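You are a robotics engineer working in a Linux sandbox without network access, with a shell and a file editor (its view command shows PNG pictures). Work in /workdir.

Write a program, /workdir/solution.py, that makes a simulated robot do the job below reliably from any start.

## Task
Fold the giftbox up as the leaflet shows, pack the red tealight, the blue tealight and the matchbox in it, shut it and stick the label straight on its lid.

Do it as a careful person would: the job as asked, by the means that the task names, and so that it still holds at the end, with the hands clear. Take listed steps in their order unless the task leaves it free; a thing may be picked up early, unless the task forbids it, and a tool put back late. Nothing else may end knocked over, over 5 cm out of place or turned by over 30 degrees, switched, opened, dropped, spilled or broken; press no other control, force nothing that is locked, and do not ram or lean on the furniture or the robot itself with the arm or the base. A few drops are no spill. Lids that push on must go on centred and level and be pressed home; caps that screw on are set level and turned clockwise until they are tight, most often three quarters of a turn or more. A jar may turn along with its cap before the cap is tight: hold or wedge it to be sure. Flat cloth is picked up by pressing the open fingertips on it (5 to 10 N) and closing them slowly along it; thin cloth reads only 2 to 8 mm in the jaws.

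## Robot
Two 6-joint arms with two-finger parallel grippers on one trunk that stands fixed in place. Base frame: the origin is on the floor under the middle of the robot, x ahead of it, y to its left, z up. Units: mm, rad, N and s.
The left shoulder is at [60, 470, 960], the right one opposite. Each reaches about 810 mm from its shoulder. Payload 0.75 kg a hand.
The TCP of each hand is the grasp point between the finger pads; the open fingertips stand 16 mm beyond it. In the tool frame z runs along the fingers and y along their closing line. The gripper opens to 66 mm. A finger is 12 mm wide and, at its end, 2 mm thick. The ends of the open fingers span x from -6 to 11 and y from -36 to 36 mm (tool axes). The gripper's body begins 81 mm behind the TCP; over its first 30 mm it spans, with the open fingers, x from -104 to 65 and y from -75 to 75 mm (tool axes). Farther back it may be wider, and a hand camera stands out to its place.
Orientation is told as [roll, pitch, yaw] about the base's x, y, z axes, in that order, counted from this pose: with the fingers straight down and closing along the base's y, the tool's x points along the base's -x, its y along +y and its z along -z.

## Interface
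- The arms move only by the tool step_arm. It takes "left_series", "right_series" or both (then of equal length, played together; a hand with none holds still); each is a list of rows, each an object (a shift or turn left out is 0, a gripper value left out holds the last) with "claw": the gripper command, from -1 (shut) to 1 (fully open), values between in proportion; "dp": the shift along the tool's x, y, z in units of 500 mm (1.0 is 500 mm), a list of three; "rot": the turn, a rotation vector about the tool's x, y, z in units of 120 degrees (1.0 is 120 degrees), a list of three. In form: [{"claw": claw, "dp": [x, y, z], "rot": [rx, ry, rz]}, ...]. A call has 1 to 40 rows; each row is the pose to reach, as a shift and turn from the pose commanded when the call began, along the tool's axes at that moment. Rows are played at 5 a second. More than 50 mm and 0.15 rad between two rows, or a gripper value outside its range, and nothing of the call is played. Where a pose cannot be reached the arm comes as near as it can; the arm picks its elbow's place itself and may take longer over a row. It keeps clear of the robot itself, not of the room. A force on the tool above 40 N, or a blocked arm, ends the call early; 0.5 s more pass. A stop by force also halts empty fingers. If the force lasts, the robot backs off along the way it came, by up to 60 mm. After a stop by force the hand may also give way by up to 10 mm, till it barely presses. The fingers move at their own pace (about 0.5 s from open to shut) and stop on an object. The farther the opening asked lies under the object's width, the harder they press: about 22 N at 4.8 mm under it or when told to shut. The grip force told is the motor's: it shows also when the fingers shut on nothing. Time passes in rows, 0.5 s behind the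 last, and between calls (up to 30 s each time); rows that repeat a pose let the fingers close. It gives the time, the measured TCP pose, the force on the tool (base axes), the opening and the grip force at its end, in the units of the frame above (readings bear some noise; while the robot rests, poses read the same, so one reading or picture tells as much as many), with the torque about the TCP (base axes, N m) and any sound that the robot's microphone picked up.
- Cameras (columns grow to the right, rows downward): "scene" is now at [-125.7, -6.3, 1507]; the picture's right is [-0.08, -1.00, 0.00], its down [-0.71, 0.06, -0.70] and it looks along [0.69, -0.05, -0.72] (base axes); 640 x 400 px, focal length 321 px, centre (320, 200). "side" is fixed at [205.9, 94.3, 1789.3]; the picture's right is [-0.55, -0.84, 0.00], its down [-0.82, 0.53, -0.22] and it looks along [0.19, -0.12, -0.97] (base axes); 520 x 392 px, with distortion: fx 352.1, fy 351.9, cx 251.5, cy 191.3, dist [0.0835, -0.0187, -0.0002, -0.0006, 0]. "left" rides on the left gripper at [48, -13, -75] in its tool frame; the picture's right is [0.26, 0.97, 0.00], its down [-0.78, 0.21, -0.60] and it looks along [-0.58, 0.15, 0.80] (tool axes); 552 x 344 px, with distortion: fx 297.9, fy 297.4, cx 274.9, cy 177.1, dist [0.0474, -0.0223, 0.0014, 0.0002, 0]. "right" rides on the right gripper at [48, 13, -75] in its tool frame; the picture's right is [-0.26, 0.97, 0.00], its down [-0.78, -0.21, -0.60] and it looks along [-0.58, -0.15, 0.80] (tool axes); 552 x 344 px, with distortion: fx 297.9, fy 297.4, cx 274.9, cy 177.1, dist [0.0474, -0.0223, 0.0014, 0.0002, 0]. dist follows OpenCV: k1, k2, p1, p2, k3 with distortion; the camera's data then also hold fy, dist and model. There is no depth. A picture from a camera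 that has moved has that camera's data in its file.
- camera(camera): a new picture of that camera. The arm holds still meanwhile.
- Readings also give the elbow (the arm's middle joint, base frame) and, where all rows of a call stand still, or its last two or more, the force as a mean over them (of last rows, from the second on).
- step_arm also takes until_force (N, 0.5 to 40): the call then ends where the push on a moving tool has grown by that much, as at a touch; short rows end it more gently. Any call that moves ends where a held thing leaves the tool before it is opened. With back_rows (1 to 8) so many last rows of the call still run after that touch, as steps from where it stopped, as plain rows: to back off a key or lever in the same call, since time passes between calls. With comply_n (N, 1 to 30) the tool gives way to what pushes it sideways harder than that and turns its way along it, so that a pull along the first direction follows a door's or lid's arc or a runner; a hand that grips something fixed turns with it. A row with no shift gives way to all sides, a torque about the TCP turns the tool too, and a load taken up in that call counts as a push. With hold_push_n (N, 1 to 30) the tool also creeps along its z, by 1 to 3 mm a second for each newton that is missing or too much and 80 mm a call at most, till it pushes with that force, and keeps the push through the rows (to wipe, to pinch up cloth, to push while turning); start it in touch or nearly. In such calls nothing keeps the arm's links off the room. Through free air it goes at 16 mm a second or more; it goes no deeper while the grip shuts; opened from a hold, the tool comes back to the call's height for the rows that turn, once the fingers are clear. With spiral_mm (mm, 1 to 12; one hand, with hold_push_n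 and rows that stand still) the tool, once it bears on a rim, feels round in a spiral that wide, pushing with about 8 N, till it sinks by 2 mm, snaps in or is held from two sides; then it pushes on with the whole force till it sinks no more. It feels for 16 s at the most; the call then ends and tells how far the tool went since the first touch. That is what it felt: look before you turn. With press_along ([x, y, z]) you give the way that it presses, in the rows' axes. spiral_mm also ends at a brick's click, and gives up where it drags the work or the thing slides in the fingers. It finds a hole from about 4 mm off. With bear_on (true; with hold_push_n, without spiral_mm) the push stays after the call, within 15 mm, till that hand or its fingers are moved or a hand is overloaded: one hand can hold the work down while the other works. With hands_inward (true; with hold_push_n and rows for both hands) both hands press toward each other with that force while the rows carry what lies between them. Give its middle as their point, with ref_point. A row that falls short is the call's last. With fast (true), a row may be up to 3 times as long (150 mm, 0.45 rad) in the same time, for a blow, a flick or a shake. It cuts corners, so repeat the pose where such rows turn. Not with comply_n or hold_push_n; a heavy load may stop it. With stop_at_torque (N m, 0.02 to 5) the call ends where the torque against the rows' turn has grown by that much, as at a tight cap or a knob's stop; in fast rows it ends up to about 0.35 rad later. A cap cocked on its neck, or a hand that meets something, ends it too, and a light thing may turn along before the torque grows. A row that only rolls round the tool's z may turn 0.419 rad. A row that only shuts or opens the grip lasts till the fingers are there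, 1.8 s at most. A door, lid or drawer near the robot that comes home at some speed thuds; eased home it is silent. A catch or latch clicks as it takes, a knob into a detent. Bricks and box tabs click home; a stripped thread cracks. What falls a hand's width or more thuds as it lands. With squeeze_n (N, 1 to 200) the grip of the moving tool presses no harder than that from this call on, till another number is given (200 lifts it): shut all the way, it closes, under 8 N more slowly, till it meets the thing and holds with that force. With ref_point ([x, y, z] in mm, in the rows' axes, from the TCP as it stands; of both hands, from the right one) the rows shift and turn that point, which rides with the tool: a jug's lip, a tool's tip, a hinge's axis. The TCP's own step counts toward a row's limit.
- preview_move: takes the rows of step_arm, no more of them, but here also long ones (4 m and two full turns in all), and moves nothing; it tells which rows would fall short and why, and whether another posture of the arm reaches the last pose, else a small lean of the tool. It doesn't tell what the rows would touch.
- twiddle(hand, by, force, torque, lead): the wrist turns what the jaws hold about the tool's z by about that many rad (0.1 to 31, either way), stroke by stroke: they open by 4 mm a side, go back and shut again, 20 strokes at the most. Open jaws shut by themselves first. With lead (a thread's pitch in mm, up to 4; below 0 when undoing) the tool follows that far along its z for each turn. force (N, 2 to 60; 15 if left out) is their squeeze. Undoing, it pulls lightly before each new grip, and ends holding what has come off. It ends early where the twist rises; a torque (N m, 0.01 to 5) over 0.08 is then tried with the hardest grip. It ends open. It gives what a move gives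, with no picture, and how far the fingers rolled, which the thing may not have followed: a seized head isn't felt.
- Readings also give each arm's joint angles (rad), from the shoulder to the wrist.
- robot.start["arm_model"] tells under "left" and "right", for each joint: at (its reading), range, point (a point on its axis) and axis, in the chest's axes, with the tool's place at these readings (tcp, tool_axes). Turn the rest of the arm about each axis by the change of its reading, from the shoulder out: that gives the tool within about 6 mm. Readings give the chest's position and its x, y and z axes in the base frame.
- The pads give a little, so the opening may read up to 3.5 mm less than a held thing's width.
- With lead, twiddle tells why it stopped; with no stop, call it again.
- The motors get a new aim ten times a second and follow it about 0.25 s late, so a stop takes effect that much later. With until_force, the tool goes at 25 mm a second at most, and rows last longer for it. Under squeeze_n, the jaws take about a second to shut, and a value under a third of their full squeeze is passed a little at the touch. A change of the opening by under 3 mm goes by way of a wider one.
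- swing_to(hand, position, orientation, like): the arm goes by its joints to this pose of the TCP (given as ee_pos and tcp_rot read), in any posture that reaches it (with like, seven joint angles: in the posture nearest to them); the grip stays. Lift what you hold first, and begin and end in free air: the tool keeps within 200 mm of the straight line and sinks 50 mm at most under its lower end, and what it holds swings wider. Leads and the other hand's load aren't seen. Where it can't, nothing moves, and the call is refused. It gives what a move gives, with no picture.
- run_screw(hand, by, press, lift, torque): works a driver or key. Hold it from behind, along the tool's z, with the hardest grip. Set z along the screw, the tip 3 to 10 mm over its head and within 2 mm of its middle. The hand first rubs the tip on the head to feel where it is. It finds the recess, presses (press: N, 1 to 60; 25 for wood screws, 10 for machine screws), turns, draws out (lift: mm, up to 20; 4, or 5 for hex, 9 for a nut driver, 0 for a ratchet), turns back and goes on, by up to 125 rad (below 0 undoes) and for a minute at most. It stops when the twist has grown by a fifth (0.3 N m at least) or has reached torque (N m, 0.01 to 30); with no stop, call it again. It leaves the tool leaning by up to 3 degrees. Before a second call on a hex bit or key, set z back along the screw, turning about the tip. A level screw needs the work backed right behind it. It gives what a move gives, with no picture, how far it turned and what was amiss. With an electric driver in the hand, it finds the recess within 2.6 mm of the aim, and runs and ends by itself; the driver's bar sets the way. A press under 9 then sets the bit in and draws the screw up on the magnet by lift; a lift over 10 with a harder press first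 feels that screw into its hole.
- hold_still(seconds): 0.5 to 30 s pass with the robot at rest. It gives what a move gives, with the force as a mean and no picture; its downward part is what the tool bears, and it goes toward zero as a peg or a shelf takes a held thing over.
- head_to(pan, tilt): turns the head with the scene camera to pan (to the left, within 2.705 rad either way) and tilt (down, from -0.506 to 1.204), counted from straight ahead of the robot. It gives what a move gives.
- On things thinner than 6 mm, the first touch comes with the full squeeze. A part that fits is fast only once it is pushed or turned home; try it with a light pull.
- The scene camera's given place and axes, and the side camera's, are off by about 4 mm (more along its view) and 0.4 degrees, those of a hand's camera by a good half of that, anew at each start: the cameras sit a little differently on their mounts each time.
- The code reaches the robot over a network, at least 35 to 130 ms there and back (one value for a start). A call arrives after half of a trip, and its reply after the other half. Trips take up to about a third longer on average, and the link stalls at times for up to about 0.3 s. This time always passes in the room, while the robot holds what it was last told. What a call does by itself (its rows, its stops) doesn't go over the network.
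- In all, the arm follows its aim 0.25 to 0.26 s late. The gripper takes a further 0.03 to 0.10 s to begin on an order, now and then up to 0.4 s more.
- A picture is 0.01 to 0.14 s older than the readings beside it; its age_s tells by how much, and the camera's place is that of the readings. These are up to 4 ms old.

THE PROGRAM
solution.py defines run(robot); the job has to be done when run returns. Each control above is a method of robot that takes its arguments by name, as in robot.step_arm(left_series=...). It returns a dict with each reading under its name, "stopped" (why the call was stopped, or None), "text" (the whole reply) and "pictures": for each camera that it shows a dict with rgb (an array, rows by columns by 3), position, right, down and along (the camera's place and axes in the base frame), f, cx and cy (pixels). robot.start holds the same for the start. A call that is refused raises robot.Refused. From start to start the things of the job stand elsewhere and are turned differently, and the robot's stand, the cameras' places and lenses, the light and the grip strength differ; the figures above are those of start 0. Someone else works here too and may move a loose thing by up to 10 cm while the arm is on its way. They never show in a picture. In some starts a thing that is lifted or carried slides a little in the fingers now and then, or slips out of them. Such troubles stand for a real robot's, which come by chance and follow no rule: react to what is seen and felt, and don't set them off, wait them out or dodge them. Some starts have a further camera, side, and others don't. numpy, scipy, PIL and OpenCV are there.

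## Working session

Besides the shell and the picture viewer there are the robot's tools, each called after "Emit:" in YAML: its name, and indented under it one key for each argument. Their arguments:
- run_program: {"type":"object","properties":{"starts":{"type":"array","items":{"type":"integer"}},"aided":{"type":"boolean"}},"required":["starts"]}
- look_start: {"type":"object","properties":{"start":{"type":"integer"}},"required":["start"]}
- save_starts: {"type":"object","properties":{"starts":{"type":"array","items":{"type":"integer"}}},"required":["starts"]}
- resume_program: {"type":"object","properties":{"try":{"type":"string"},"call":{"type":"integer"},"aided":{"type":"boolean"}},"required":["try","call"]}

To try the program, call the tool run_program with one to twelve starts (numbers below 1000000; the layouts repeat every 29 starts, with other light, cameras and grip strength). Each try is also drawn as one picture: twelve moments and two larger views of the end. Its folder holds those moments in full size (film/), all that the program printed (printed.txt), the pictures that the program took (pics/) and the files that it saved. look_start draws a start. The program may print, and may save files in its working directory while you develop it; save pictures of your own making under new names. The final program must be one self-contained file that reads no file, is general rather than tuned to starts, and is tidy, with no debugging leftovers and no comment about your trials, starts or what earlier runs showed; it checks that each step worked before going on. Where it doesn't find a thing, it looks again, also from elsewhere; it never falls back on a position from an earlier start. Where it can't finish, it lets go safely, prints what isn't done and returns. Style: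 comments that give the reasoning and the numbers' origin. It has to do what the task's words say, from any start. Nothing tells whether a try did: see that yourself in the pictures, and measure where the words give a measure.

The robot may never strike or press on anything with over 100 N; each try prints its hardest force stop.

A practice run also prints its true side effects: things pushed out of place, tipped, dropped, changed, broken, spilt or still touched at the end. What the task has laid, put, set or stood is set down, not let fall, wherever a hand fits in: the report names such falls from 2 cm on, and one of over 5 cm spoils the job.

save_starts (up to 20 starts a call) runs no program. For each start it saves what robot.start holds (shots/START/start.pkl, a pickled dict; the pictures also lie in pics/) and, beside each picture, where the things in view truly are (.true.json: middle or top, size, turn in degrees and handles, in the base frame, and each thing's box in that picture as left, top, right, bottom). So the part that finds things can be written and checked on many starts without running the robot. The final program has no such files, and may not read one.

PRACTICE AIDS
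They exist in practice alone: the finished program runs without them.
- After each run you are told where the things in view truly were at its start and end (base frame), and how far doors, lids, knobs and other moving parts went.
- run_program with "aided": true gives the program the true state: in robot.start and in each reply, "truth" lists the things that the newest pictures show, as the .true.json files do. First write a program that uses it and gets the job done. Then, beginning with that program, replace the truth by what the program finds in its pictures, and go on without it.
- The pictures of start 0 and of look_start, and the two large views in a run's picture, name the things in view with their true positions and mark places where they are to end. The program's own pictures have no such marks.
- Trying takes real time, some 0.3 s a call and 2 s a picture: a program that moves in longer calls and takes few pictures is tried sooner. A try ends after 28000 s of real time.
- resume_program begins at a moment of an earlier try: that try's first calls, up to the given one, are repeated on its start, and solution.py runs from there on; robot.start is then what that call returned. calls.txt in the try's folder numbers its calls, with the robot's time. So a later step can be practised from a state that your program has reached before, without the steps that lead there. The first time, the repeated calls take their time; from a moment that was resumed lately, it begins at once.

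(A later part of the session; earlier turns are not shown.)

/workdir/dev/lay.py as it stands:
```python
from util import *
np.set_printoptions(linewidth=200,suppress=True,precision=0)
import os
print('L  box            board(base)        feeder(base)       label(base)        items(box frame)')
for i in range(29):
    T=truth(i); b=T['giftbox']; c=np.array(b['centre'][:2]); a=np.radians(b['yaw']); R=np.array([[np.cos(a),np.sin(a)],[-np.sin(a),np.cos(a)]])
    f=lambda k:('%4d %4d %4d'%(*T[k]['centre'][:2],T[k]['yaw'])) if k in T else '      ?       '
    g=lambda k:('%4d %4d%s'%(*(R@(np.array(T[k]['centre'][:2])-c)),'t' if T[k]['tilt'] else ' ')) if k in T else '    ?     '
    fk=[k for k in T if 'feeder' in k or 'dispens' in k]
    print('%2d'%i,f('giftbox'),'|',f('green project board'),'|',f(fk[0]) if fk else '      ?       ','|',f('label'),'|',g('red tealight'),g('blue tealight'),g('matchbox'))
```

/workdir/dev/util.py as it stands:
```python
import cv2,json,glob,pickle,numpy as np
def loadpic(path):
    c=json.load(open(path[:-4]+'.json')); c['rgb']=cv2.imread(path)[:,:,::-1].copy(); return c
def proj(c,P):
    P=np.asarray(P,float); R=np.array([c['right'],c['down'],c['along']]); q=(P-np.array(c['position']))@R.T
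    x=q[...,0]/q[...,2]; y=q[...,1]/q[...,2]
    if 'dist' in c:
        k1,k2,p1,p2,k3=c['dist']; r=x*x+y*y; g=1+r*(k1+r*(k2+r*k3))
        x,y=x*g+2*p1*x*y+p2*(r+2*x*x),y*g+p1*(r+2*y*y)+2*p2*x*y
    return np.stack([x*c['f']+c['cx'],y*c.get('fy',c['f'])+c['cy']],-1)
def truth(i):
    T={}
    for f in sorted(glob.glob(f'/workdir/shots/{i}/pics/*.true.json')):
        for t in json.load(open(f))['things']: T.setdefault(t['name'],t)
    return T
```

```bash
cd /workdir/dev; cat p4_shapes.py p7_room.py; grep -n "^def \|^[A-Z_, ]* = " p1_kin.py
```

```text
# ---------------------------------------------------------------- the box's geometry
# Box axes: X to the right, Y toward the lid, Z up, from the middle of the floor panel, on the mat.
# Outlines and creases (mm) are measured on the flat blank. The card is 2 mm thick and folds about
# its middle; a positive angle folds a panel toward the side that lies up.

CARD = 2.0


def both_sides(half):
    return half + [(-x, y) for x, y in half[::-1]]


def blank_panels():
    """name: (the panel it hangs on, a point of its crease, the way it points from there, outline)."""
    ear = [(113.5, 48), (151, 48), (155.5, 52), (155.5, 75.5), (132, 90.2), (113.5, 91.5)]
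    panels = {
        "floor": (None, (0, 0), (0, 1), both_sides([(116, -46), (116, 46)])),
        "front": ("floor", (0, -46), (0, -1), both_sides([(113.3, -46), (113.3, -93)])),
        "back": ("floor", (0, 46), (0, 1), both_sides([(113.3, 46), (113.3, 93)])),
        "lid": ("back", (0, 92.5), (0, 1), both_sides([(108, 92.5), (108, 183)])),
        "tuck": ("lid", (0, 183), (0, 1), both_sides([(104, 183), (104, 207), (101, 214), (97, 219.5),
                                                      (92, 223), (85, 225)]))}
    for s in (-1, 1):
        for name, parent, x, outline in (
                ("outer", "floor", 116, [(116, -47), (163, -47), (163, 47), (116, 47)]),
                ("top", ("outer", s), 163, [(163, -44), (168, -44), (168, 44), (163, 44)]),
                ("inner", ("top", s), 168, [(168, -44), (213.4, -40.8), (213.4, 40.8), (168, 44)]),
                ("front ear", "front", 113.5, [(x, -y) for x, y in ear]),
                ("back ear", "back", 113.5, ear),
                ("wing", "lid", 107.5, [(107.5, 95), (118, 98), (128, 105.5), (137.5, 117), (147, 133.5),
                                        (147, 165), (107.5, 178.8)])):
            panels[name, s] = (parent, (s * x, 0), (s, 0), [(s * x, y) for x, y in outline])
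    return panels


PANELS = blank_panels()


def panel_poses(angles, box=np.eye(4)):
    """For each panel, the motion that takes it from the flat blank to these angles (degrees)."""
    poses = {}
    for name, (parent, point, way, _) in PANELS.items():
        pivot = np.array([*point, CARD / 2])
        R = turn(angles.get(name, 0) * DEG * np.array([way[1], -way[0], 0.0]))
        poses[name] = (box if parent is None else poses[parent]) @ frame(R, pivot - R @ pivot)
    return poses


def along_outline(outline, step):
    """Points at most `step` apart round an outline."""
    corners = np.array(outline, float)
    return np.vstack([np.linspace(a, b, int(np.ceil(np.linalg.norm(b - a) / step)), endpoint=False)
                      for a, b in zip(corners, np.roll(corners, -1, 0))])


def panel_points(outline, step=7.0):
    """Points in a panel's middle plane: close together on its rim, a grid within."""
    corners = np.array(outline, np.float32)
    low, high = corners.min(0), corners.max(0)
    grid = [(x, y) for x in np.arange(low[0] + step / 2, high[0], step) for y in np.arange(low[1] + step / 2, high[1], step)
            if cv2.pointPolygonTest(corners, (float(x), float(y)), True) > 2]
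    flat = np.vstack([along_outline(outline, 3.0), np.reshape(grid, (-1, 2))])
    return np.c_[flat, np.full(len(flat), CARD / 2)]


PANEL_POINTS = {name: panel_points(panel[3]) for name, panel in PANELS.items()}


# ---------------------------------------------------------------- the hand's geometry
# Convex parts in tool axes (mm), from the robot's description and the hand's look in the cameras.

def block(xs, ys, zs):
    return np.array([(x, y, z) for x in xs for y in ys for z in zs], float)


class Convex:
    def __init__(self, corners):
        self.corners = np.asarray(corners, float)
        self.planes = np.unique(ConvexHull(self.corners).equations.round(5), axis=0).astype(np.float32)

    def distance(self, points):
        """How far points lie outside (never more than truly); below zero inside."""
        return (self.planes[:, :3] @ points.T + self.planes[:, 3:]).max(0)


# The finger on the +y side when shut, by its cross-sections; the other is its mirror image.
FINGER = Convex(np.vstack([block((-1, 8.5), (0, 2), [16]), block((-19, 19), (3.5, 22), [-35]),
                           block((-28, 28), (5, 26), [-55, -80])]))
BODY = {hand: [Convex(block((-30, 30), (-76, 76), (-103, -77))),                    # the fingers' rail
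               Convex(block((-35, 32), (-38, 38), (-215, -100))),                   # motor and wrist
               Convex(block((-112, -25), (-28, 28), (-143, -96))),                  # the big camera
               Convex(block((25, 67), 13 * MIRROR[hand] + np.array([-13, 13]), (-98, -72)))]
        for hand in HANDS}


def finger_distance(points, opening):
    folded = points.copy()
    folded[:, 1] = np.abs(folded[:, 1]) - opening / 2
    return FINGER.distance(folded)


def body_distance(hand, points):
    return np.min([part.distance(points) for part in BODY[hand]], 0)


def hand_corners(hand, opening):
    finger = FINGER.corners + [0, opening / 2, 0]
    return np.vstack([finger, finger * [1, -1, 1]] + [part.corners for part in BODY[hand]])


# ---------------------------------------------------------------- keeping clear of things

TABLE = MAT - 8                          # the board is 8 mm thick
DECK = np.array([180.0, 833.0])          # x and z of the front edge of the robot's own platform
LEAFLET_X = 720.0                        # the leaflet stands beyond this
FOREARM_RADIUS = 42.0


def shell(xs, ys, zs, step=12.0):
    """Points all over a block's faces."""
    axes = [np.linspace(a, b, int((b - a) / step) + 2) for a, b in (xs, ys, zs)]
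    points = np.stack(np.meshgrid(*axes), -1).reshape(-1, 3)
    return points[((points == points.min(0)) | (points == points.max(0))).any(1)]


BODY_SHELL = {hand: np.vstack([shell(*zip(part.corners.min(0), part.corners.max(0)), 20) for part in BODY[hand]])
              for hand in HANDS}
FINGER_SHELL = np.vstack([np.linspace(FINGER.corners[k], FINGER.corners[n], 6)
                          for k, n in ((0, 4), (1, 5), (2, 6), (3, 7), (4, 8), (5, 10), (6, 12), (7, 14))])


def hand_shell(hand, opening):
    finger = FINGER_SHELL + [0, opening / 2, 0]
    return np.vstack([finger, finger * [1, -1, 1], BODY_SHELL[hand]])


def segment_distance(points, a, b):
    share = np.clip((points - a) @ (b - a) / ((b - a) @ (b - a)), 0, 1)
    return np.linalg.norm(points - a - share[:, None] * (b - a), axis=1)


def strain(arm, T):
    """0 if the arm takes the pose with ease; grows as it nears a limit, to 1 at the limit and on."""
    q = arm.reading_for(T)
    short = np.linalg.norm(arm.pose_at(q)[:3, 3] - T[:3, 3])
    # A straight wrist (joint 5 at 0) or a stretched elbow (joint 3 at 2.94) makes the joints race.
    margins = np.r_[q - JOINT_MIN, JOINT_MAX - q, q[4] - 0.12, 2.75 - q[2], 2.4 - abs(q[3])]
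    return max(0, 1 - (margins.min() - 0.08) / 0.15) + max(0, short - 1)


class Room:
    """What a hand could run into: the box, the things on the table, the robot's platform, the other arm."""

    def __init__(self, arms):
        self.arms = arms
        self.box = None
        self.solids = {}                 # name: points on its surface

    def obstacles(self, hand, box=True, other=True, without=()):
        clouds = [points for name, points in self.solids.items() if name not in without]
        if box and self.box is not None:
            clouds += [apply(pose, PANEL_POINTS[name][::2]) for name, pose in zip(NAMES, self.box.poses())
                       if name not in without]
        if other:
            arm = self.arms[LEFT if hand == RIGHT else RIGHT]
            clouds.append(apply(arm.goal, hand_shell(arm.hand, 33 * (arm.claw + 1))))
            elbow, wrist, axes, _ = links(arm.hand, joints_for(arm.hand, arm.goal))
            ring = FOREARM_RADIUS * np.array([turn(axes[3] * k * np.pi / 4) @ axes[2] for k in range(8)])
            clouds.append((np.linspace(elbow, wrist + 30 * unit(wrist - elbow), 14)[:, None] + ring).reshape(-1, 3))
        return np.vstack(clouds + [np.zeros((1, 3))]).astype(np.float32)

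    def gap(self, hand, T, opening, obstacles, ground=True):
        """The least distance (mm) of hand and forearm from the obstacles and the fixed surroundings."""
        local = ((obstacles - T[:3, 3]) @ T[:3, :3]).astype(np.float32)
        near = local[(np.abs(local - [-20, 0, -100]) < [135, 120, 160]).all(1)]
        gaps = [40.0]
        if len(near):
            gaps += [finger_distance(near, opening).min(), body_distance(hand, near).min()]
        elbow, wrist, _, _ = links(hand, joints_for(hand, T))
        gaps.append(segment_distance(obstacles, elbow, wrist).min() - FOREARM_RADIUS)
        outside = hand_shell(hand, opening)
        points = apply(T, outside)
        gaps += [LEAFLET_X - points[:, 0].max(), (points[0 if ground else len(FINGER_SHELL) * 2:, 2] - MAT).min()]
        # The robot minds its platform by its readings, the hand meets it by its true pose.
        read = apply(forward(hand, self.arms[hand].reading_for(T)), outside)
        gaps.append(np.max(np.vstack([points, read])[:, ::2] - DECK, axis=1).min() - 10)
        return min(gaps)

    def route(self, hand, goal, opening, obstacles, margin=18.0):
        """Poses from where the hand is to the goal: away, across by the joints, and in."""
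        arm = self.arms[hand]

        def cost(poses):
            gaps = np.array([self.gap(hand, T, opening, obstacles) for T in poses])
            return (np.maximum(0, margin - gaps) ** 2).sum() + 300 * np.maximum(0, 2 - gaps).sum()

        def exits(T):
            found = []
            outward, up = np.array([0, -MIRROR[hand], 0]), np.array([0, 0, 1])
            for way in (0 * up, 40 * up, 90 * up, 160 * up, -50 * T[:3, 2], 70 * outward, 70 * outward + 60 * up,
                        -70 * T[:3, 2] + 70 * up, 130 * outward + 120 * up):
                count = int(np.linalg.norm(way) / 12) + 1
                poses = [shifted(T, way * k / count) for k in range(count + 1)]
                if not way.any() or strain(arm, poses[-1]) < 1:
                    found.append((cost(poses[1:]) * way.any() + 0.3 * np.linalg.norm(way), poses))
            return found

        def across(A, B):
            a, b = arm.reading_for(A), arm.reading_for(B)
            count = int(np.abs(b - a) @ [500, 450, 350, 150, 200, 80] / 25) + 2
            return [A] + [arm.pose_at(q) for q in np.linspace(a, b, count + 1)[1:-1]] + [B]

        direct = across(arm.goal, goal)
        if cost(direct[1:-1]) == 0:
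            return direct
        best, entries = (np.inf, None), exits(goal)
        for ends, away, back in sorted(((a[0] + b[0], a[1], b[1]) for a in exits(arm.goal) for b in entries),
                                       key=lambda choice: choice[0]):
            if ends >= best[0]:
                break
            middle = across(away[-1], back[-1])
            total = ends + cost(middle[1:-1]) + 2 * len(middle)
            if total < best[0]:
                best = (total, [away[-1]] + middle[1:-1] + [back[-1], goal])
        return best[1]
7:DEG = np.pi / 180
8:LEFT, RIGHT = "left", "right"
9:HANDS = (LEFT, RIGHT)
14:def turn(v):
19:def turn_of(R):
24:def rx(a):
29:def ry(a):
34:def rz(a):
39:def frame(R=None, p=(0, 0, 0)):
41:    T = np.eye(4)
48:def inverse(T):
52:def apply(T, points):
56:def shifted(T, d):
60:def unit(v):
68:DOWN = np.diag([-1.0, 1.0, -1.0])        # tool axes at roll = pitch = yaw = 0
69:FLANGE = np.array([[0, 0, 1.0], [0, 1, 0], [-1, 0, 0]])
70:MIRROR = {LEFT: -1, RIGHT: 1}            # the left arm counts joints 1, 4 and 6 the other way
71:UPPER_ARM = np.array([60.0, 0, 300])
72:FOREARM, WRIST_TO_TCP = 300.0, 199.7
73:JOINT_MIN = np.array([-3.05, -1.81, 0.04, -3.05, -1.83, -3.05])
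74:JOINT_MAX = np.array([3.05, 1.22, 3.10, 3.05, 2.19, 3.05])
77:def shoulder(hand):
81:def links(hand, q):
84:    R = rz(s * q[0]) @ ry(q[1])
86:    R = R @ ry(q[2] - np.pi / 2)
89:    R = R @ rx(s * q[3]) @ ry(q[4])
94:def forward(hand, q):
99:def joints_for(hand, T):
108:    M = (rz(heading) @ ry(-slope)).T @ T[:3, :3] @ FLANGE.T
113:def gravity_torque(hand, q):
```

```bash
cd /workdir/dev; cat p6_sight.py; cat plan.py; python3 lay.py 2>/dev/null | head -32
```

```text
# ---------------------------------------------------------------- seeing

MAT = 748.0                              # height of the green board's top over the floor


def camera_pose(picture):
    axes = Rotation.from_matrix(np.array([picture["right"], picture["down"], picture["along"]]).T)
    return frame(axes.as_matrix(), picture["position"])


def sample(image, uv, border=0):
    """An image's values at the pixel positions uv (rows by columns by 2)."""
    return cv2.remap(image, uv.astype(np.float32), None, cv2.INTER_LINEAR, borderValue=border)


class View:
    """One picture, sorted by colour. `place()` gives the camera's pose by the present calibration.

    log(R B / G^2) hardly changes with light or colour cast: it is 0.35 on the pink card, -0.6 on
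    the green mat, 1.3 on the red tealight and 0 on all that is white, grey or black.
    """

    def __init__(self, picture, place):
        self.place = place
        self.lens = np.array([picture["f"], picture.get("fy", picture["f"])])
        self.centre = np.array([picture["cx"], picture["cy"]])
        self.dist = np.array(picture.get("dist", np.zeros(5)), float)
        self.rgb = cv2.GaussianBlur(picture["rgb"].astype(np.float32), (0, 0), 0.7)
        red, green, blue = np.log(self.rgb + 3).transpose(2, 0, 1)
        self.magenta, self.warmth = red + blue - 2 * green, red - blue
        least = np.interp(self.rgb[..., 0], [235, 250], [0.17, 0.06])                   # overexposed card pales
        self.card = (self.magenta > least) & (self.magenta < 0.8) & (self.rgb[..., 0] > 80)
        self.blind = (self.rgb.max(2) < 95) & (self.magenta > -0.25) & ~self.card       # robot, feeder
        self.slope = np.dstack([cv2.Sobel(self.rgb[..., 0], cv2.CV_32F, 1 - k, k) / 8 for k in (0, 1)])

    def pixels(self, points):
        """Where points, given in the camera's axes, show in the picture."""
        x, y = np.moveaxis(np.clip(points[..., :2] / np.maximum(points[..., 2:], 1), -1.6, 1.6), -1, 0)
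        k1, k2, p1, p2, k3 = self.dist
        r = np.minimum(x * x + y * y, 1.6)                  # the lens model holds within the picture only
        gain = 1 + r * (k1 + r * (k2 + r * k3))
        return np.stack([x * gain + 2 * p1 * x * y + p2 * (r + 2 * x * x),
                         y * gain + 2 * p2 * x * y + p1 * (r + 2 * y * y)], -1) * self.lens + self.centre

    def project(self, points):
        return self.pixels(apply(inverse(self.place()), points))

    def rays(self, uv):
        flat = cv2.undistortPoints(((uv - self.centre) / self.lens).reshape(-1, 1, 2), np.eye(3), self.dist)
        return np.c_[flat[:, 0], np.ones(len(flat))]

    def hide(self, solid):
        """Disregard what a convex solid (corners in the camera's axes) covers."""
        points = np.vstack([np.linspace(a, b, 8) for a in solid for b in solid])
        uv = self.pixels(points[points[:, 2] > 8])
        mask = cv2.fillConvexPoly(np.zeros(self.card.shape, np.uint8), cv2.convexHull(uv.astype(np.int32)), 1)
        mask = (cv2.dilate(mask, np.ones((13, 13), np.uint8)) > 0) & (self.rgb.max(2) < 125)
        self.blind |= mask
        self.card &= ~mask

    def find_edges(self, uv, normal, reach, fits):
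        """From each point, the way along its normal to the nearest edge that `fits` (nan if none).

        `fits` is given a function that samples an image so many pixels beyond the candidates.
        """
        steps = np.arange(-reach - 1, reach + 2)
        line = uv[:, None] + steps[:, None] * normal[:, None]
        slope = sample(self.slope, line)
        across = np.abs((slope * normal[:, None]).sum(2))
        good = (across > 0.8 * np.linalg.norm(slope, axis=2)) & (across > 1.5 + 0.012 * sample(self.rgb, line)[..., 0])
        good &= fits(lambda image, by, border=0: sample(image.astype(np.float32), line + by * normal[:, None], border))
        before, peak, after = across[:, :-2], across[:, 1:-1], across[:, 2:]
        good = good[:, 1:-1] & (peak > before) & (peak >= after)
        good &= peak > 0.4 * ndimage.maximum_filter1d(peak * good, 9, axis=1)
        exact = steps[1:-1] + 0.5 * (before - after) / np.minimum(before - 2 * peak + after, -1e-6)
        best = np.where(good, np.abs(exact), np.inf).argmin(1)
        rows = np.arange(len(uv))
        return np.where(good[rows, best], exact[rows, best], np.nan)

    def sight_planes(self, uv, normal):
        """Normals of the planes through the camera and the edges that run through uv."""
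        planes = np.cross(self.rays(uv), self.rays(uv + normal @ [[0, 1], [-1, 0]]))
        return planes * self.lens[0] / np.linalg.norm(planes[:, :2], axis=1)[:, None]


def rim_samples():
    """Points 4 mm apart on all panels' rims: the panel's number, the point, the way outward."""
    rows = []
    for number, (_, _, _, outline) in enumerate(PANELS.values()):
        corners = np.array(outline, float)
        for a, b in zip(corners, np.roll(corners, -1, 0)):
            count = int(np.linalg.norm(b - a) / 4)
            outward = unit([b[1] - a[1], a[0] - b[0]]) if count else np.zeros(2)
            outward *= np.sign(outward @ (a - corners.mean(0)))
            rows += [(number, *(a + (b - a) * (k + 0.5) / count), *outward) for k in range(count)]
    rows = np.array(rows)
    x, y = np.abs(rows[:, 1]), rows[:, 2]
    rows = rows[~((x < 13) & (y < -90)) & ~((x > 210) & (np.abs(y) < 13))]       # the thumb notch, the tabs
    flat = np.zeros(len(rows))
    return rows[:, 0].astype(int), np.c_[rows[:, 1:3], flat], np.c_[rows[:, 3:5], flat]


NAMES = list(PANELS)
RIM_PANEL, RIM_POINT, RIM_OUTWARD = rim_samples()
PANEL_SIDES = [ConvexHull(panel[3]).equations for panel in PANELS.values()]


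class Box:
    """The giftbox as last seen: `place` (x, y, yaw) on the mat and the angles of its creases."""

    def __init__(self, place):
        self.place = np.array(place, float)
        self.folds = np.zeros(len(NAMES))

    def __getitem__(self, name):
        return self.folds[NAMES.index(name)]

    def __setitem__(self, name, angle):
        self.folds[NAMES.index(name)] = angle

    @property
    def angles(self):
        return dict(zip(NAMES, self.folds))

    @property
    def frame(self):
        return frame(rz(self.place[2]), [*self.place[:2], MAT])

    def poses(self):
        return np.array(list(panel_poses(self.angles, self.frame).values()))

    def edges(self, view):
        """Rim points that the view can show: panel, point, pixel, normal, and if card lies behind."""
        poses = inverse(view.place()) @ self.poses()
        R, origin = poses[RIM_PANEL, :3, :3], poses[RIM_PANEL, :3, 3]
        point, outward = np.einsum("nij,nj->ni", R, RIM_POINT) + origin, np.einsum("nij,nj->ni", R, RIM_OUTWARD)
        along = np.cross(R[:, :, 2], outward)
        aside = np.cross(along, point)
        aside *= (np.sign((aside * outward).sum(1) + 1e-9) / np.linalg.norm(aside, axis=1))[:, None]
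        # Of the card's two faces, the one whose rim shows farther out makes the edge.
        upper = CARD * ((aside * R[:, :, 2]).sum(1) > 0)[:, None]
        point = point + upper * R[:, :, 2]
        uv = view.pixels(point)
        normal = (view.pixels(point + along) - uv) @ [[0, 1], [-1, 0]]
        length = np.linalg.norm(normal, axis=1)
        normal *= (np.sign(((view.pixels(point + aside) - uv) * normal).sum(1)) / np.maximum(length, 1e-9))[:, None]
        beyond = point + 2.5 * aside
        first = np.full(len(point), np.inf)                 # depth of the first card on the ray just beyond the rim
        for pose, sides in zip(poses, PANEL_SIDES):
            eye, ray = -pose[:3, 3] @ pose[:3, :3], beyond @ pose[:3, :3]
            share = (CARD / 2 - eye[2]) / np.where(np.abs(ray[:, 2]) < 1e-6, 1e-6, ray[:, 2])
            hit = ((eye[:2] + share[:, None] * ray[:, :2]) @ sides[:, :2].T + sides[:, 2]).max(1) < 0.5
            flush = np.abs(eye[2] + point @ pose[:3, 2] - CARD / 2) < 4      # the card runs on: no edge shows
            first = np.where(hit & (share > 0), np.minimum(first, share * point[:, 2] * ~flush), first)
        keep = (point[:, 2] > 30) & (first > point[:, 2] + 9) & (length * point[:, 2] > 0.25 * view.lens[0])
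        keep &= (uv > 5).all(1) & (uv < np.array(view.card.shape[::-1]) - 6).all(1)
        return RIM_PANEL[keep], (RIM_POINT + upper * [0, 0, 1])[keep], uv[keep], normal[keep], np.isfinite(first[keep])

    def match(self, view, reach):
        """Pair the rim points with edges in the picture."""
        panel, point, uv, normal, backed = self.edges(view)
        if not len(uv):
            return Match(view, panel, point, point, np.zeros(0), np.zeros(0), np.zeros(0, bool))

        def fits(at):
            return ((at(view.card, -2.5) > 0.6) & (at(view.blind, 3, 1) < 0.3)
                    & ((at(view.card, 2.5) > 0.5) == backed[:, None]))

        way = view.find_edges(uv, normal, reach, fits)
        hidden = sample(view.blind.astype(np.float32), uv[:, None] + np.array([[-3], [3]]) * normal[:, None]).max(1) > 0.3
        # Card against card shows only by shading, and by either face's rim: it counts for less.
        weight = np.where(backed, 0.3, 1.0)
        planes = view.sight_planes(uv + np.nan_to_num(way)[:, None] * normal, normal)
        return Match(view, panel, point, planes, weight * np.isfinite(way), weight * ~hidden, backed)


class Match:
    """Model points and the planes of sight that they should lie in."""

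    def __init__(self, view, panel, point, planes, weight, expected, backed):
        self.view, self.panel, self.point, self.planes = view, panel, point, planes
        self.weight, self.expected, self.backed = weight, expected, backed

    def misses(self, poses):
        """In pixels."""
        poses = (inverse(self.view.place()) @ poses)[self.panel]
        seen = np.einsum("nij,nj->ni", poses[:, :3, :3], self.point) + poses[:, :3, 3]
        return (seen * self.planes).sum(1) / seen[:, 2]


def fit(model, views, unknowns, reaches=(20, 12, 6, 4, 3)):
    """Adjust unknowns until the model's edges lie on the pictures' edges.

    An unknown is (array, expected value, spread); the array is changed in place, except where
    the spread is 0. Returns the last matches.
    """
    free = [(array, k, mean[k], spread[k]) for array, mean, spread in unknowns for k in np.flatnonzero(spread)]
    for reach in reaches:
        matches = [model.match(view, reach) for view in views]
        # Neighbouring points share their errors, so ten of them count as one of 1 px.
        weight = np.concatenate([match.weight for match in matches]) / 10

        def misses():
            poses = model.poses()
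            return np.concatenate([match.misses(poses) for match in matches])

        miss, slopes = misses(), []
        for array, k, _, spread in free:
            array[k] += 0.01 * spread
            slopes.append((misses() - miss) / 0.01)
            array[k] -= 0.01 * spread
        slopes = np.array(slopes)
        off, step = np.array([(array[k] - mean) / spread for array, k, mean, spread in free]), np.zeros(len(free))
        for scale in np.array([1, 0.5, 0.3, 0.3]) * reach:
            weighted = slopes * weight / (1 + ((miss + step @ slopes) / scale) ** 2)
            step = -np.linalg.solve(weighted @ slopes.T + np.eye(len(free)), weighted @ miss + off)
        for (array, k, _, spread), change in zip(free, step):
            array[k] += change * spread
    return matches


def agreement(model, matches, within=1.5):
    """The share of the edges that should show which do show where the model has them."""
    poses = model.poses()
    found = sum((match.weight * (np.abs(match.misses(poses)) < within)).sum() for match in matches)
    return found / max(sum(match.expected.sum() for match in matches), 10)


def from_above(view, image, height, x, y, border=0):
    """An image laid on the level plane at `height`: rows follow the base's x, columns its y."""
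    grid = np.stack(np.meshgrid(x, y, [height], indexing="ij"), -1)[:, :, 0]
    return sample(image.astype(np.float32), view.project(grid), border)


def find_blank(view):
    """The flat blank, by sliding its shape over the card-coloured part of the table, or None."""
    cell = 4.0
    x, y = np.arange(0, 900, cell), np.arange(-600, 600, cell)
    seen = from_above(view, np.where(view.card, 1, np.where(view.blind, 0, -1)), MAT + CARD, x, y)
    best = (0, None)
    for yaw in np.arange(-180, 180, 4) * DEG:
        shape = np.zeros((141, 141), np.float32)
        for _, _, _, outline in PANELS.values():
            cv2.fillConvexPoly(shape, np.rint(np.array(outline) @ rz(yaw)[1::-1, :2].T / cell + 70).astype(np.int32), 1)
        scores = cv2.matchTemplate(seen, 2 * shape - cv2.dilate(shape, np.ones((9, 9))), cv2.TM_CCORR) / shape.sum()
        row, column = np.unravel_index(scores.argmax(), scores.shape)
        if scores.max() > best[0]:
            best = (scores.max(), (x[row + 70], y[column + 70], yaw))
    if best[0] < 0.6:
        return None
    box = Box(best[1])
    fit(box, [view], [(box.place, box.place.copy(), np.array([10, 10, 5 * DEG]))], (6, 4, 3, 2))
    return box


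def hand_view(arm, picture):
    q = arm.q.copy()
    view = View(picture, lambda: arm.camera_at(q))
    finger = np.maximum(FINGER.corners, [-99, -99, -55]) + [0, arm.opening / 2, 0]
    for side in (1, -1):
        view.hide(apply(inverse(arm.mount), finger * [1, side, 1]))
    return view


def camera_mount(hand, reply):
    """The hand camera's pose in tool axes, as the robot tells it."""
    axes = Rotation.from_euler("xyz", reply[hand + "_tcp_rot"]).as_matrix() @ DOWN
    return frame(axes.T @ camera_pose(reply["pictures"][hand])[:3, :3], [47.8, 12.8 * MIRROR[hand], -74.4])
# offline orientation search at the working poses, right hand / right side only (mirror for left)
from lib import *
WP=[frame(AHEAD,(x,y,MAT)) for x,y in((385,-75),(385,90))]
ARM={h:Arm(h) for h in HANDS}
def env(fx=300,px=-205): return np.vstack([shell((-330,330),(px-30,px+10),(25,85),20),shell((fx,fx+120),(-70,165),(0,76),14)]).astype(np.float32)
ENV=env()
def armcost(h,T): return sum(strain(ARM[h],W@T) for W in WP)
def cloud(angles,skip=()): 
    P=panel_poses(angles); return {n:apply(P[n],PANEL_POINTS[n]).astype(np.float32) for n in P if n not in skip}
def gaps(h,T,o,C,name=None,finger=0,extra=None):
    out={}; R=T[:3,:3].astype(np.float32); t=T[:3,3].astype(np.float32)
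    for n,p in list(C.items())+[('env',ENV)]+([('other',extra)] if extra is not None else []):
        p=(p-t)@R; p=p[(np.abs(p-[-20,0,-100])<[115,100,140]).all(1)]
        if not len(p): continue
        d=body_distance(h,p).min()
        if n!=name: d=min(d,finger_distance(p,o).min()+(2 if n not in('env','other') else -4))
        elif finger: d=min(d,FINGER.distance(p*[1,-finger,1]-[0,o/2,0]).min()+2)
        out[n]=d-1
    c=apply(T,np.vstack([b.corners for b in BODY[h]])); out['mat']=(c[:,2]-np.where(abs(c[:,0])>250,15,0)).min()-4
    return out
def pen(g,m=9): return sum(max(0,m-d)**2/10 for d in g.values())
def fmt(g,m=7): return ' '.join('%s:%.0f'%(n if isinstance(n,str) else n[0]+'LR'[n[1]>0],d) for n,d in g.items() if d<m)
def pins(h,tips,states,on='floor',extra=None,top=3,o=0,spins=range(-60,240,30)):
    CS=[cloud(a) if isinstance(a,dict) and not any(isinstance(v,np.ndarray) for v in a.values()) else a for a in states]
    C={n:np.vstack([c[n] for c in CS]) for n in CS[0]}; s=MIRROR[h]
    for tip in tips:
        best=[]
        for x in [(a,b,k) for a in range(-10,51,10) for b in range(-40,41,10) if np.hypot(a,b)<=52 for k in spins]:
            T=tip_at((*tip,4)[:3],mirrored(x,s)); a=armcost(h,T)
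            if a>.6: continue
            g=gaps(h,T,o,C,on,0,extra); best.append((pen(g,14)+5*a+(np.hypot(*x[:2])/35)**2,x,fmt(g,13)))
        best.sort(key=lambda b:b[0]); print(tip,[('%.1f'%c,x,g) for c,x,g in best[:top]])
def stroke(h,name,spot,states,modes=((0,0),),extra=None,w=3,side=-1,step=15,spins=range(-75,241,30),more=None,m=9):
    s=MIRROR[h]; S=[(a,panel_poses(a)[name],cloud(a),spot[i] if isinstance(spot,list) else spot) for i,a in enumerate(states)]
    X=np.array([(a,b,k) for a in range(-60,61,step) for b in range(-60,61,step) if np.hypot(a,b)<=62 for k in spins],float)
    def cost(x,st,o,f):
        T=touch(st[1],name,st[3],mirrored(x,s),o,f*s,side); a=armcost(h,T)
        if a>3: return 500+a,T,{},a,0
        g=gaps(h,T,o,st[2],name,f*s,extra); t=side*(apply(inverse(st[1]),apply(T,tip_of(o,f*s)))[2]-1)-1
        return pen(g,m)+6*a+max(0,t-TT)*TW+(np.hypot(*x[:2])/50)**2+(more(x,T,st) if more else 0),T,g,a,t
    Q=Rotation.from_matrix([orient(*x) for x in X]).as_quat(); D=2*np.arccos(np.clip(abs(Q@Q.T),0,1)); D=np.maximum(D,abs(X[:,2]-X[:,2:])*DEG*.8)
    for o,f in modes:
        C=[np.array([cost(x,st,o,f)[0] for x in X]) for st in S]; J=C[0]; back=[]
        for c in C[1:]: M=J[:,None]+w*D**2; back.append(M.argmin(0)); J=M.min(0)+c
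        k=[J.argmin()]
        for b in back[::-1]: k.append(b[k[-1]])
        xs=X[k[::-1]].copy(); rng=np.random.default_rng(0)
        loc=lambda i,x:cost(x,S[i],o,f)[0]+w*sum(np.sum(turn_of(orient(*x).T@orient(*xs[j]))**2) for j in(i-1,i+1) if 0<=j<len(xs))
        for it in range(5):
            for i in range(len(xs)):
                b=loc(i,xs[i])
                for _ in range(15):
                    x=xs[i]+rng.normal(size=3)*7/(1+it*.6); c=loc(i,x)
                    if c<b: b=c; xs[i]=x
        print('mode',o,f,'J %.1f'%J.min())
        for x,st in zip(xs,S):
            c,T,g,a,t=cost(x,st,o,f); print('  ',st[0].get(name),tuple(np.round(x).astype(int).tolist()),'c%.1f arm%.1f t%.0f'%(c,a,t),fmt(g))
def other(h,T,o=0): return apply(T,hand_shell(h,o)).astype(np.float32)
TT,TW=0,1.
def merged(states):
    CS=[cloud(a) for a in states]; return {n:np.unique(np.vstack([c[n] for c in CS]).round(0),axis=0).astype(np.float32) for n in CS[0]}
def gaps2(h,T,o,C,touching=(),finger=0,extra=None,env=None):
    """(body gaps, finger gaps)"""
    out={}; R=T[:3,:3].astype(np.float32); t=T[:3,3].astype(np.float32)
    for n,p in list(C.items())+[('env',ENV if env is None else env)]+([('other',extra)] if extra is not None else []):
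        p=(p-t)@R; p=p[(np.abs(p-[-20,0,-100])<[115,100,140]).all(1)]
        if not len(p): continue
        hi=p[p[:,2]<-50]
        d=body_distance(h,hi).min() if len(hi) else 40
        if n not in touching:
            f=FINGER.distance(np.c_[p[:,0],abs(p[:,1])-o/2,p[:,2]].astype(np.float32)); d=min(d,(f+np.interp(p[:,2],[-60,0],[2,8])*(n not in('env','other'))).min())
        elif finger: d=min(d,FINGER.distance(p*[1,-finger,1]-[0,o/2,0]).min()+7)
        out[n]=d-1
    c=apply(T,np.vstack([b.corners for b in BODY[h]])); out['mat']=(c[:,2]-np.where(abs(c[:,0])>250,22,0)).min()
    return out
def optimise(h,stations,knots,init=None,extra=None,m=15,w=3,iters=6,env=None,spins=range(-75,241,30),seed=0,lean=50,quiet=False):
    """stations: list of (a, pose(lean)->T, opening, finger, cloud, touching, more)"""
    s=MIRROR[h]; A=np.array([st[0] for st in stations]); knots=np.array(knots,float); rng=np.random.default_rng(seed)
    def cost(x,st,full=False):
        T=st[1](mirrored(x,s)); a=armcost(h,T)
        if a>3 and not full: return 200+10*a
        g=gaps2(h,T,st[2],st[4],st[5],st[3]*s,extra,env); c=pen(g,m)+6*a+(np.hypot(*x[:2])/lean)**2+(st[6](x,T) if len(st)>6 and st[6] else 0)
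        return (c,g,a) if full else c
    if init is None:
        X=np.array([(a,b,k) for a in range(-45,61,15) for b in range(-45,46,15) if np.hypot(a,b)<=62 for k in spins],float)
        Q=Rotation.from_matrix([orient(*x) for x in X]).as_quat(); D=2*np.arccos(np.clip(abs(Q@Q.T),0,1)); D=np.maximum(D,abs(X[:,2]-X[:,2:])*DEG*.8)
        C=[np.array([cost(x,stations[abs(A-k).argmin()]) for x in X]) for k in knots]; J=C[0]; back=[]
        for c in C[1:]: M=J[:,None]+3*w*D**2; back.append(M.argmin(0)); J=M.min(0)+c
        k=[J.argmin()]
        for b in back[::-1]: k.append(b[k[-1]])
        xs=X[k[::-1]].copy()
    else: xs=np.array([lean_at(init,k) for k in knots])
    at=lambda xs,a:np.array([np.interp(a,knots,c) for c in xs.T])
    def part(xs,i):
        lo,hi=knots[max(i-1,0)],knots[min(i+1,len(knots)-1)]
        return sum(cost(at(xs,st[0]),st) for st in stations if (lo<st[0] or i==0) and (st[0]<hi or i==len(knots)-1))*len(knots)/len(A)+w*sum(np.sum(turn_of(orient(*xs[j]).T@orient(*xs[j+1]))**2) for j in range(len(xs)-1))
    for it in range(iters):
        for i in range(len(xs)):
            b=part(xs,i)
            for _ in range(14):
                y=xs.copy(); y[i]+=rng.normal(size=3)*[1,1,1.8]*6/(1+it*.5); c=part(y,i)
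                if c<b: b=c; xs=y
    xs=xs.round(); R=[cost(at(xs,st[0]),st,True) for st in stations]; table={int(k):tuple(int(v) for v in x) for k,x in zip(knots,xs)}
    worst={}
    for st,(c,g,a) in zip(stations,R):
        for n,d in g.items():
            if d<worst.get(n,(m-2,))[0]: worst[n]=(d,st[0])
    print('cost %.1f arm %.1f'%(np.mean([r[0] for r in R]),max(r[2] for r in R)),table,' '.join('%s:%.0f@%.0f'%(n if isinstance(n,str) else n[0]+'LR'[n[1]>0],*v) for n,v in worst.items()))
    return table
def stroke_stations(h,crease,panel,spot,angles,base,vary=({},),o=0,f=0,side=-1,tw=.3,tt=6):
    out=[]; s=MIRROR[h]
    for a in angles:
        st={**base,crease:a}; P=panel_poses(st)[panel]
        def more(x,T,P=P): return tw*max(0,side*(apply(inverse(P),apply(T,tip_of(o,f*s)))[2]-1)-1-tt)
        out.append((a,lambda x,P=P:touch(P,panel,spot,x,o,f*s,side),o,f,merged([{**st,**(v(a) if callable(v) else v)} for v in vary]),(panel,),more))
    return out
L  box            board(base)        feeder(base)       label(base)        items(box frame)
 0  510  -13   98 |  454    0  -90 |       ?        |  443 -305  -90 |  289 -108   278  189   389    4 
 1  323   53  -96 |       ?        |       ?        |  396 -327  -90 | -306    6  -221  123  -268  206 
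 2  333  -27  -90 |  398  -27  -90 |       ?        |  386 -332  -90 | -315   67  -257  214  -225   87 
 3  334  -14  -90 |  399  -14  -90 |       ?        |  387 -319  -90 | -308   99  -316  185  -223  102 
 4  339  -50  -90 |       ?        |       ?        |  393 -355  -90 | -369  185  -257   95  -194  214 
 5  437   17  -91 |       ?        |       ?        |  487 -289  -91 | -381  188  -209  189  -357  -15 
 6  289    0  -90 |  354    0  -90 |       ?        |  343 -305  -90 | -352   85  -350  229  -219  188 
 7  289 -100  -90 |  354 -100  -90 |  395 -405  -90 |  343 -405  -90 | -375  181  -213  206  -213  118 
 8  389 -100  -90 |  454 -100  -90 |       ?        |  443 -405  -90 | -287  -91  -364  218  -230  102 
 9  339  -50  -90 |  404  -50  -90 |       ?        |  393 -355  -90 | -335   94  -246  175  -368   23 
10  339  -50  -90 |       ?        |       ?        |  393 -355  -90 | -368  141  -315  243t -350   -7 
11  335  -98  -90 |  400  -97  -90 |       ?        |  391 -403  -90 | -309  -23  -306   91  -380  -29 
12  390   16  -90 |  455   17  -90 |       ?        |  444 -288  -90 | -298 -103  -211  208  -378   59 
13  386  -19  -90 |       ?        |       ?        |  441 -324  -90 | -344  -64  -315  199  -328   82 
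14  287   65 -105 |  354    0  -90 |       ?        |  343 -305  -90 | -328  169t -313   79  -272    0 
15  385  -52  -90 |       ?        |       ?        |  441 -356  -90 | -362   -8  -328  204  -287   72 
16  320  -92 -102 |  404  -50  -90 |       ?        |  393 -355  -90 | -412  -45  -450  123  -264  132 
17  386  -76  -90 |  451  -75  -90 |  494 -380  -90 |  442 -380  -90 | -345    9  -215  -95  -206   96 
18  389  -50  -90 |       ?        |       ?        |  443 -355  -90 | -273  256t -304   45  -219   78 
19  387  -24  -90 |  452  -24  -90 |       ?        |  442 -329  -90 | -343  -18  -306  197  -258  -43 
20  389    0  -90 |       ?        |       ?        |  443 -305  -90 | -319  -11  -211  215  -383  166 
21  334   14  -90 |  399   14  -90 |       ?        |  388 -291  -90 | -381   57  -311  239  -263   -8 
22  385  -64  -90 |       ?        |       ?        |  438 -369  -90 | -348   72  -350  205  -319  -54 
23  386  -73  -89 |  451  -72  -89 |       ?        |  445 -378  -89 | -197  170  -383   40  -280  210 
24  392  -21  -90 |       ?        |       ?        |  487 -288  -90 | -410  175  -283  171  -268  -41 
25  332 -121  -90 |  397 -121  -90 |  438 -426  -90 |  386 -426  -90 | -331  216  -296  -34  -205  212 
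26  382   11  -89 |  447   12  -89 |  493 -292  -89 |  441 -293  -89 | -355  139  -253  152  -341  -37 
27  368  -37  -90 |       ?        |       ?        |  443 -355  -90 | -335  -23  -232  154  -333   98 
28  289    0  -90 |  354    0  -90 |       ?        |  343 -305  -90 | -377  166  -277  250t -208   99 
```

```bash
cd /workdir/runs; for r in 027 041 043 045; do echo "== $r"; grep -v SAVED ${r}_start13/printed.txt | sed -E 's/ e\[[^]]*\]//; s/box \[[^]]*\] -[0-9]+ t[0-9]+,?//; s/ t[0-9]+ / /; s/  +/ /g' | cut -c1-170 | tail -${N:-26}; done
```

```text
== 027
left 0.9624697336561744 [ 0.4 -0. 0.2 -2.7 -0.2 -1.1] [-6.2 -1.3 -0.7]
 27 cal right 0 1.00
 29 cal right 1 0.97
 31 cal right 2 0.97
 33 cal right 3 0.95
 35 cal right 4 0.94
 37 cal right 5 0.96
 39 cal right 6 1.00
 41 cal right 7 0.95
right 0.9605263157894737 [-0.1 -0.5 0.7 1.3 -0.6 -0.9] [-0.6 -1.2 -2.1]
46 pin r[19.9 -0.4 3.5] F[ 4 -3 18] o0 | 
53 lifted l[-190.6 2. 14. ] F[ 3 4 -2] o66 | Lin 0.5, Lout 1.0, Lwall top 0.5, 
55 under l[-184. 5.4 17.1] F[-7 -5 9] o66 | Lin 1.4, Lout 2.6, Lwall top 1.6, 
56 pinch l[-181.4 1.9 27.4] F[-2 1 -2] o1 | Lin 44, Lout 2.8, Lwall top 14, 
57 steep l[-170.4 2.9 27.2] F[-6 -5 7] o1 | Lin 84, Lwall top 1.3, 
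58 regrip l[-169.7 15. 22.3] F[-3 -4 1] o1 | Lin 70, Lout 5.4, Lwall top 8.9, 
65 pin r[ 19.8 -76.3 3.9] F[ 0 -1 25] o0 | Lin 71, Lout 5.1, Lwall top 8.6, 
66 roll 15 l[-169.2 7.7 38.9] F[ 3 5 -3] o1 | Lin 69, Lout 7.9, Lwall top 7.9, f 15
67 roll 26 l[-169.1 -0.4 48.3] F[ 4 5 -2] o1 | Lin 70, Lout 7.7, Lwall top 7.9, Rout 0.4, f 26
68 roll 34 l[-168.9 -7.4 54. ] F[ 4 3 -2] o1 | Lin 69, Lout 8.0, Lwall top 7.9, Rout 0.5, f 34
69 roll 42 l[-169.3 -15.2 58.3] F[ 4 2 -2] o1 | Lin 70, Lout 7.4, Lwall top 7.8, Rout 0.6, f 42
70 roll 50 l[-169.4 -22.9 61.4] F[ 3 2 -4] o1 | Lin 71, Lout 6.5, Lwall top 7.8, Rout 0.6, f 50
72 down l[-169.9 4.2 41.6] F[-3 -3 2] o1 | Lin 74, Lout 3.3, Lwall top 7.8, Rout 0.6, f 22
74 flat l[-169.8 15.4 22. ] F[-3 -5 2] o1 | Lin 72, Lout 4.6, Lwall top 7.8, Rout 0.6, f 22
80 pin r[49.1 24.4 4.5] F[ 1 -1 20] o0 | Lin 72, Lout 4.6, Lwall top 7.8, Rout 0.6, b 0.5, f 22
81 let go l[-179.1 16.8 70.5] F[ 1 0 -3] o66 | Lin 40, Lout 0.8, Lwall top 1.3, Rout 0.6, b 0.4, f 22
== 041
165 pin l[-80.7 7.7 3.6] F[ 0 1 14] o0 | b 71, f 76
171 ('back ear', 1) 142 r[92.5 30. 27.9] F[-1 1 2] o0 | Rbear 139, Rfear -0.8, Rwall top -0.7, 
173 ('back ear', 1) 65 r[136.7 27.7 27.6] F[-5 5 -3] o0 | Rbear 81, Rfear -0.8, Rin 0.7, Rwall top -0.7, 
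180 ('front ear', 1) 142 r[ 92.2 -27.5 30.2] F[ 5 -3 1] o0 | Rbear 81, Rfear 146, Rwall top -0.7, b 73, f 80
182 ('front ear', 1) 65 r[133.8 -26.1 27.9] F[-5 4 -3] o0 | Rbear 81, Rfear 87, Rin 0.7, Rwall top -0.7, f 78
190 lifted r[187.3 1.2 15.1] F[-3 5 -3] o66 | Rbear 81, Rfear 87, Rin 1.3, Rout 1.0, Rwall top 1.3, f 78
192 under r[182.8 4.5 17.9] F[ 7 -6 9] o66 | Rbear 81, Rfear 87, Rin 1.8, Rout 2.6, Rwall top 2.0, f 78
193 lift 7 r[183.3 -1.3 26. ] F[-3 3 -3] o56 | Rbear 81, Rfear 87, Rin 3.5, Rout 8.2, Rwall top 4.0, f 78
194 lift 13 r[185.1 -1.4 35.8] F[-2 2 -4] o45 | Rbear 81, Rfear 87, Rin 5.9, Rout 13, Rwall top 6.6, f 78
195 lift 20 r[180.9 0.3 44.6] F[ 2 -1 -4] o38 | Rbear 81, Rfear 87, Rin 8.9, Rout 18, Rwall top 10, f 78
196 lift 30 r[173.1 0. 54.6] F[ 1 -1 -4] o30 | Rbear 81, Rfear 87, Rin 10, Rout 27, Rwall top 11, 
197 lift 42 r[157.4 -0.1 65.5] F[ 0 0 -4] o30 | Rbear 81, Rfear 87, Rin 8.5, Rout 41, Rwall top 9, 
198 push 58 12 r[138.5 2.6 77.5] F[ 2 0 -4] o30 | Rbear 80, Rfear 87, Rin 6.1, Rout 59, Rwall top 7.0, 
199 push 75 12 r[117.5 3.2 81.8] F[ 6 -3 0] o30 | Rbear 84, Rfear 87, Rin 5.0, Rout 75, Rwall top 5.6, 
200 push 90 15 r[95.4 3.2 82.4] F[ 6 -2 0] o30 | Rbear 91, Rfear 91, Rin 5.9, Rout 91, Rwall top 7.4, 
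201 push 92 35 r[82.7 3.4 79.2] F[ 7 -4 1] o30 | Rbear 110, Rfear 119, Rin 12, Rout 96, Rwall top 14, 
202 push 92 60 r[72.2 5.3 71.4] F[ 6 -1 3] o30 | Rbear 126, Rfear 134, Rin 13, Rout 102, Rwall top 27, 
203 push 92 92 r[63.8 4.8 55.7] F[0 0 2] o30 | Rbear 129, Rfear 136, Rin 12, Rout 103, Rwall top 66, 
== 043
186 front 94 r[100.2 -51.4 38.3] F[ 5 -3 2] o0 | Rbear 81, Rfear 87, Rwall top -0.7, b 72, f 92
187 front 70 r[101.9 -67.8 33.5] F[-4 3 -2] o0 | Rfear 87, Rwall top -0.7, b 72, f 85
191 back 94 r[136.7 46.2 104.9] F[-3 7 -2] o0 | Rbear 81, b 92, f 85
192 back 70 r[138. 92.1 96.2] F[ 4 -8 1] o0 | Rbear 81, b 82, f 85
200 lifted r[189.9 0.8 14.9] F[-4 5 -4] o66 | Rbear 81, Rfear 87, Rin 1.4, Rout 1.0, Rwall top 1.3, f 85
202 under r[186.2 4.2 17.8] F[ 8 -5 8] o66 | Rbear 81, Rfear 87, Rin 1.4, Rout 1.0, Rwall top 1.3, f 85
203 lift r[185.3 -0.4 44.2] F[ 2 0 -3] o38 | Rbear 81, Rfear 87, Rin 10, Rout 15, Rwall top 11, f 85
204 bend 30 r[187.1 7.4 28.3] F[ 9 -2 7] o33 | Rbear 81, Rfear 87, Rin 24, Rwall top 12, f 85
205 bend 30 r[169.5 5.5 11.2] F[1 2 1] o29 | Rbear 81, Rfear 87, Rin 15, Rout 7.5, Rwall top 15, f 85
 close {'mat': (3, 0)}
206 bend 15 r[166.9 4.8 6.1] F[ 4 -4 1] o24 | Rbear 81, Rfear 87, Rin 24, Rout 7.1, Rwall top 24, f 85
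 close {'mat': (2, 0)}
207 bend 0 r[165.8 6. 4.8] F[ 5 -3 4] o20 | Rbear 81, Rfear 87, Rin 26, Rwall top 48, f 85
 close {'mat': (2, 0)}
208 bend -10 r[164.7 6.6 7.8] F[ 7 -3 3] o19 | Rbear 81, Rfear 87, Rin 25, Rout 1.4, Rwall top 58, f 85
 close {'lid': (4, 0), 'tuck': (1, 0), ('front ear', 1): (5, 0), ('wing', 1): (8, 0), 'mat': (3, 0)}
209 held r[163.2 6.5 7.8] F[ 5 -3 2] o19 | Rbear 81, Rfear 87, Rin 25, Rout 1.4, Rwall top 60, f 85
210 cage r[173.5 3.5 29.7] F[-5 5 -3] o5 | Rbear 81, Rfear 87, Rin 15, Rout 8.2, Rwall top 42, f 85
211 raise 20 r[168.9 3.7 44.7] F[ 2 0 -3] o5 | Rbear 81, Rfear 87, Rin 16, Rout 14, Rwall top 47, 
212 raise 40 r[156.1 4.6 59.4] F[ 5 -2 1] o5 | Rbear 81, Rfear 87, Rin 18, Rout 23, Rwall top 53, 
213 raise 60 r[139.3 4.9 72.2] F[ 6 -3 1] o5 | Rbear 81, Rfear 87, Rin 18, Rout 36, Rwall top 54, 
214 raise 74 r[125. 5.7 76.3] F[ 7 -4 1] o5 | Rbear 81, Rfear 87, Rin 19, Rout 45, Rwall top 57, 
216 back r[148.9 4.8 65.6] F[-4 3 -1] o5 | Rbear 81, Rfear 87, Rin 19, Rout 29, Rwall top 53, 
217 off r[151.8 2.4 102.7] F[ 0 1 -3] o20 | Rfear 87, Rin 11, Rwall top 33, b 82, f 85
218 rest l[-80.9 7.8 3.4] F[-1 0 16] o0 r[151.8 2.4 102.7] e[ 2.4 -1.4 -1.9] F[ 0 1 -3] o20 | Rfear 87, Rin 11, Rwall top 33, b 82, f 85
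== 045
238 held r[113.9 2.7 14.2] F[-3 0 0] o5.4/33 | Rfear 89, Rin 97, Rout 89, Rwall top 83
239 open r[117. 5.9 14.9] F[0 0 0] o14.3/0 | Rfear 89, Rin 96, Rout 89, Rwall top 83
240 low r[116.3 6.6 17.8] F[ 4 -2 1] o16.0/0 | Rfear 89, Rin 96, Rout 89, Rwall top 83
241 push r[114.8 7.4 17.9] F[0 0 1] o12.8/0 | Rfear 89, Rin 96, Rout 89, Rwall top 83
242 push r[114.9 6.9 17.5] F[-2 2 0] o10.5/0 | Rfear 89, Rin 96, Rout 89, Rwall top 83
243 push r[120.6 2.6 11.9] F[-4 2 0] o10.5/1 | Rfear 89, Rin 95, Rout 89, Rwall top 85
244 sq r[120. 2.7 12.7] F[ 6 -3 1] o5.5/33 | Rfear 90, Rin 96, Rout 90, Rwall top 85
245 open r[114.1 5.5 17.2] F[-6 3 -3] o20.2/0 | Rfear 89, Rin 95, Rout 89, Rwall top 84
```

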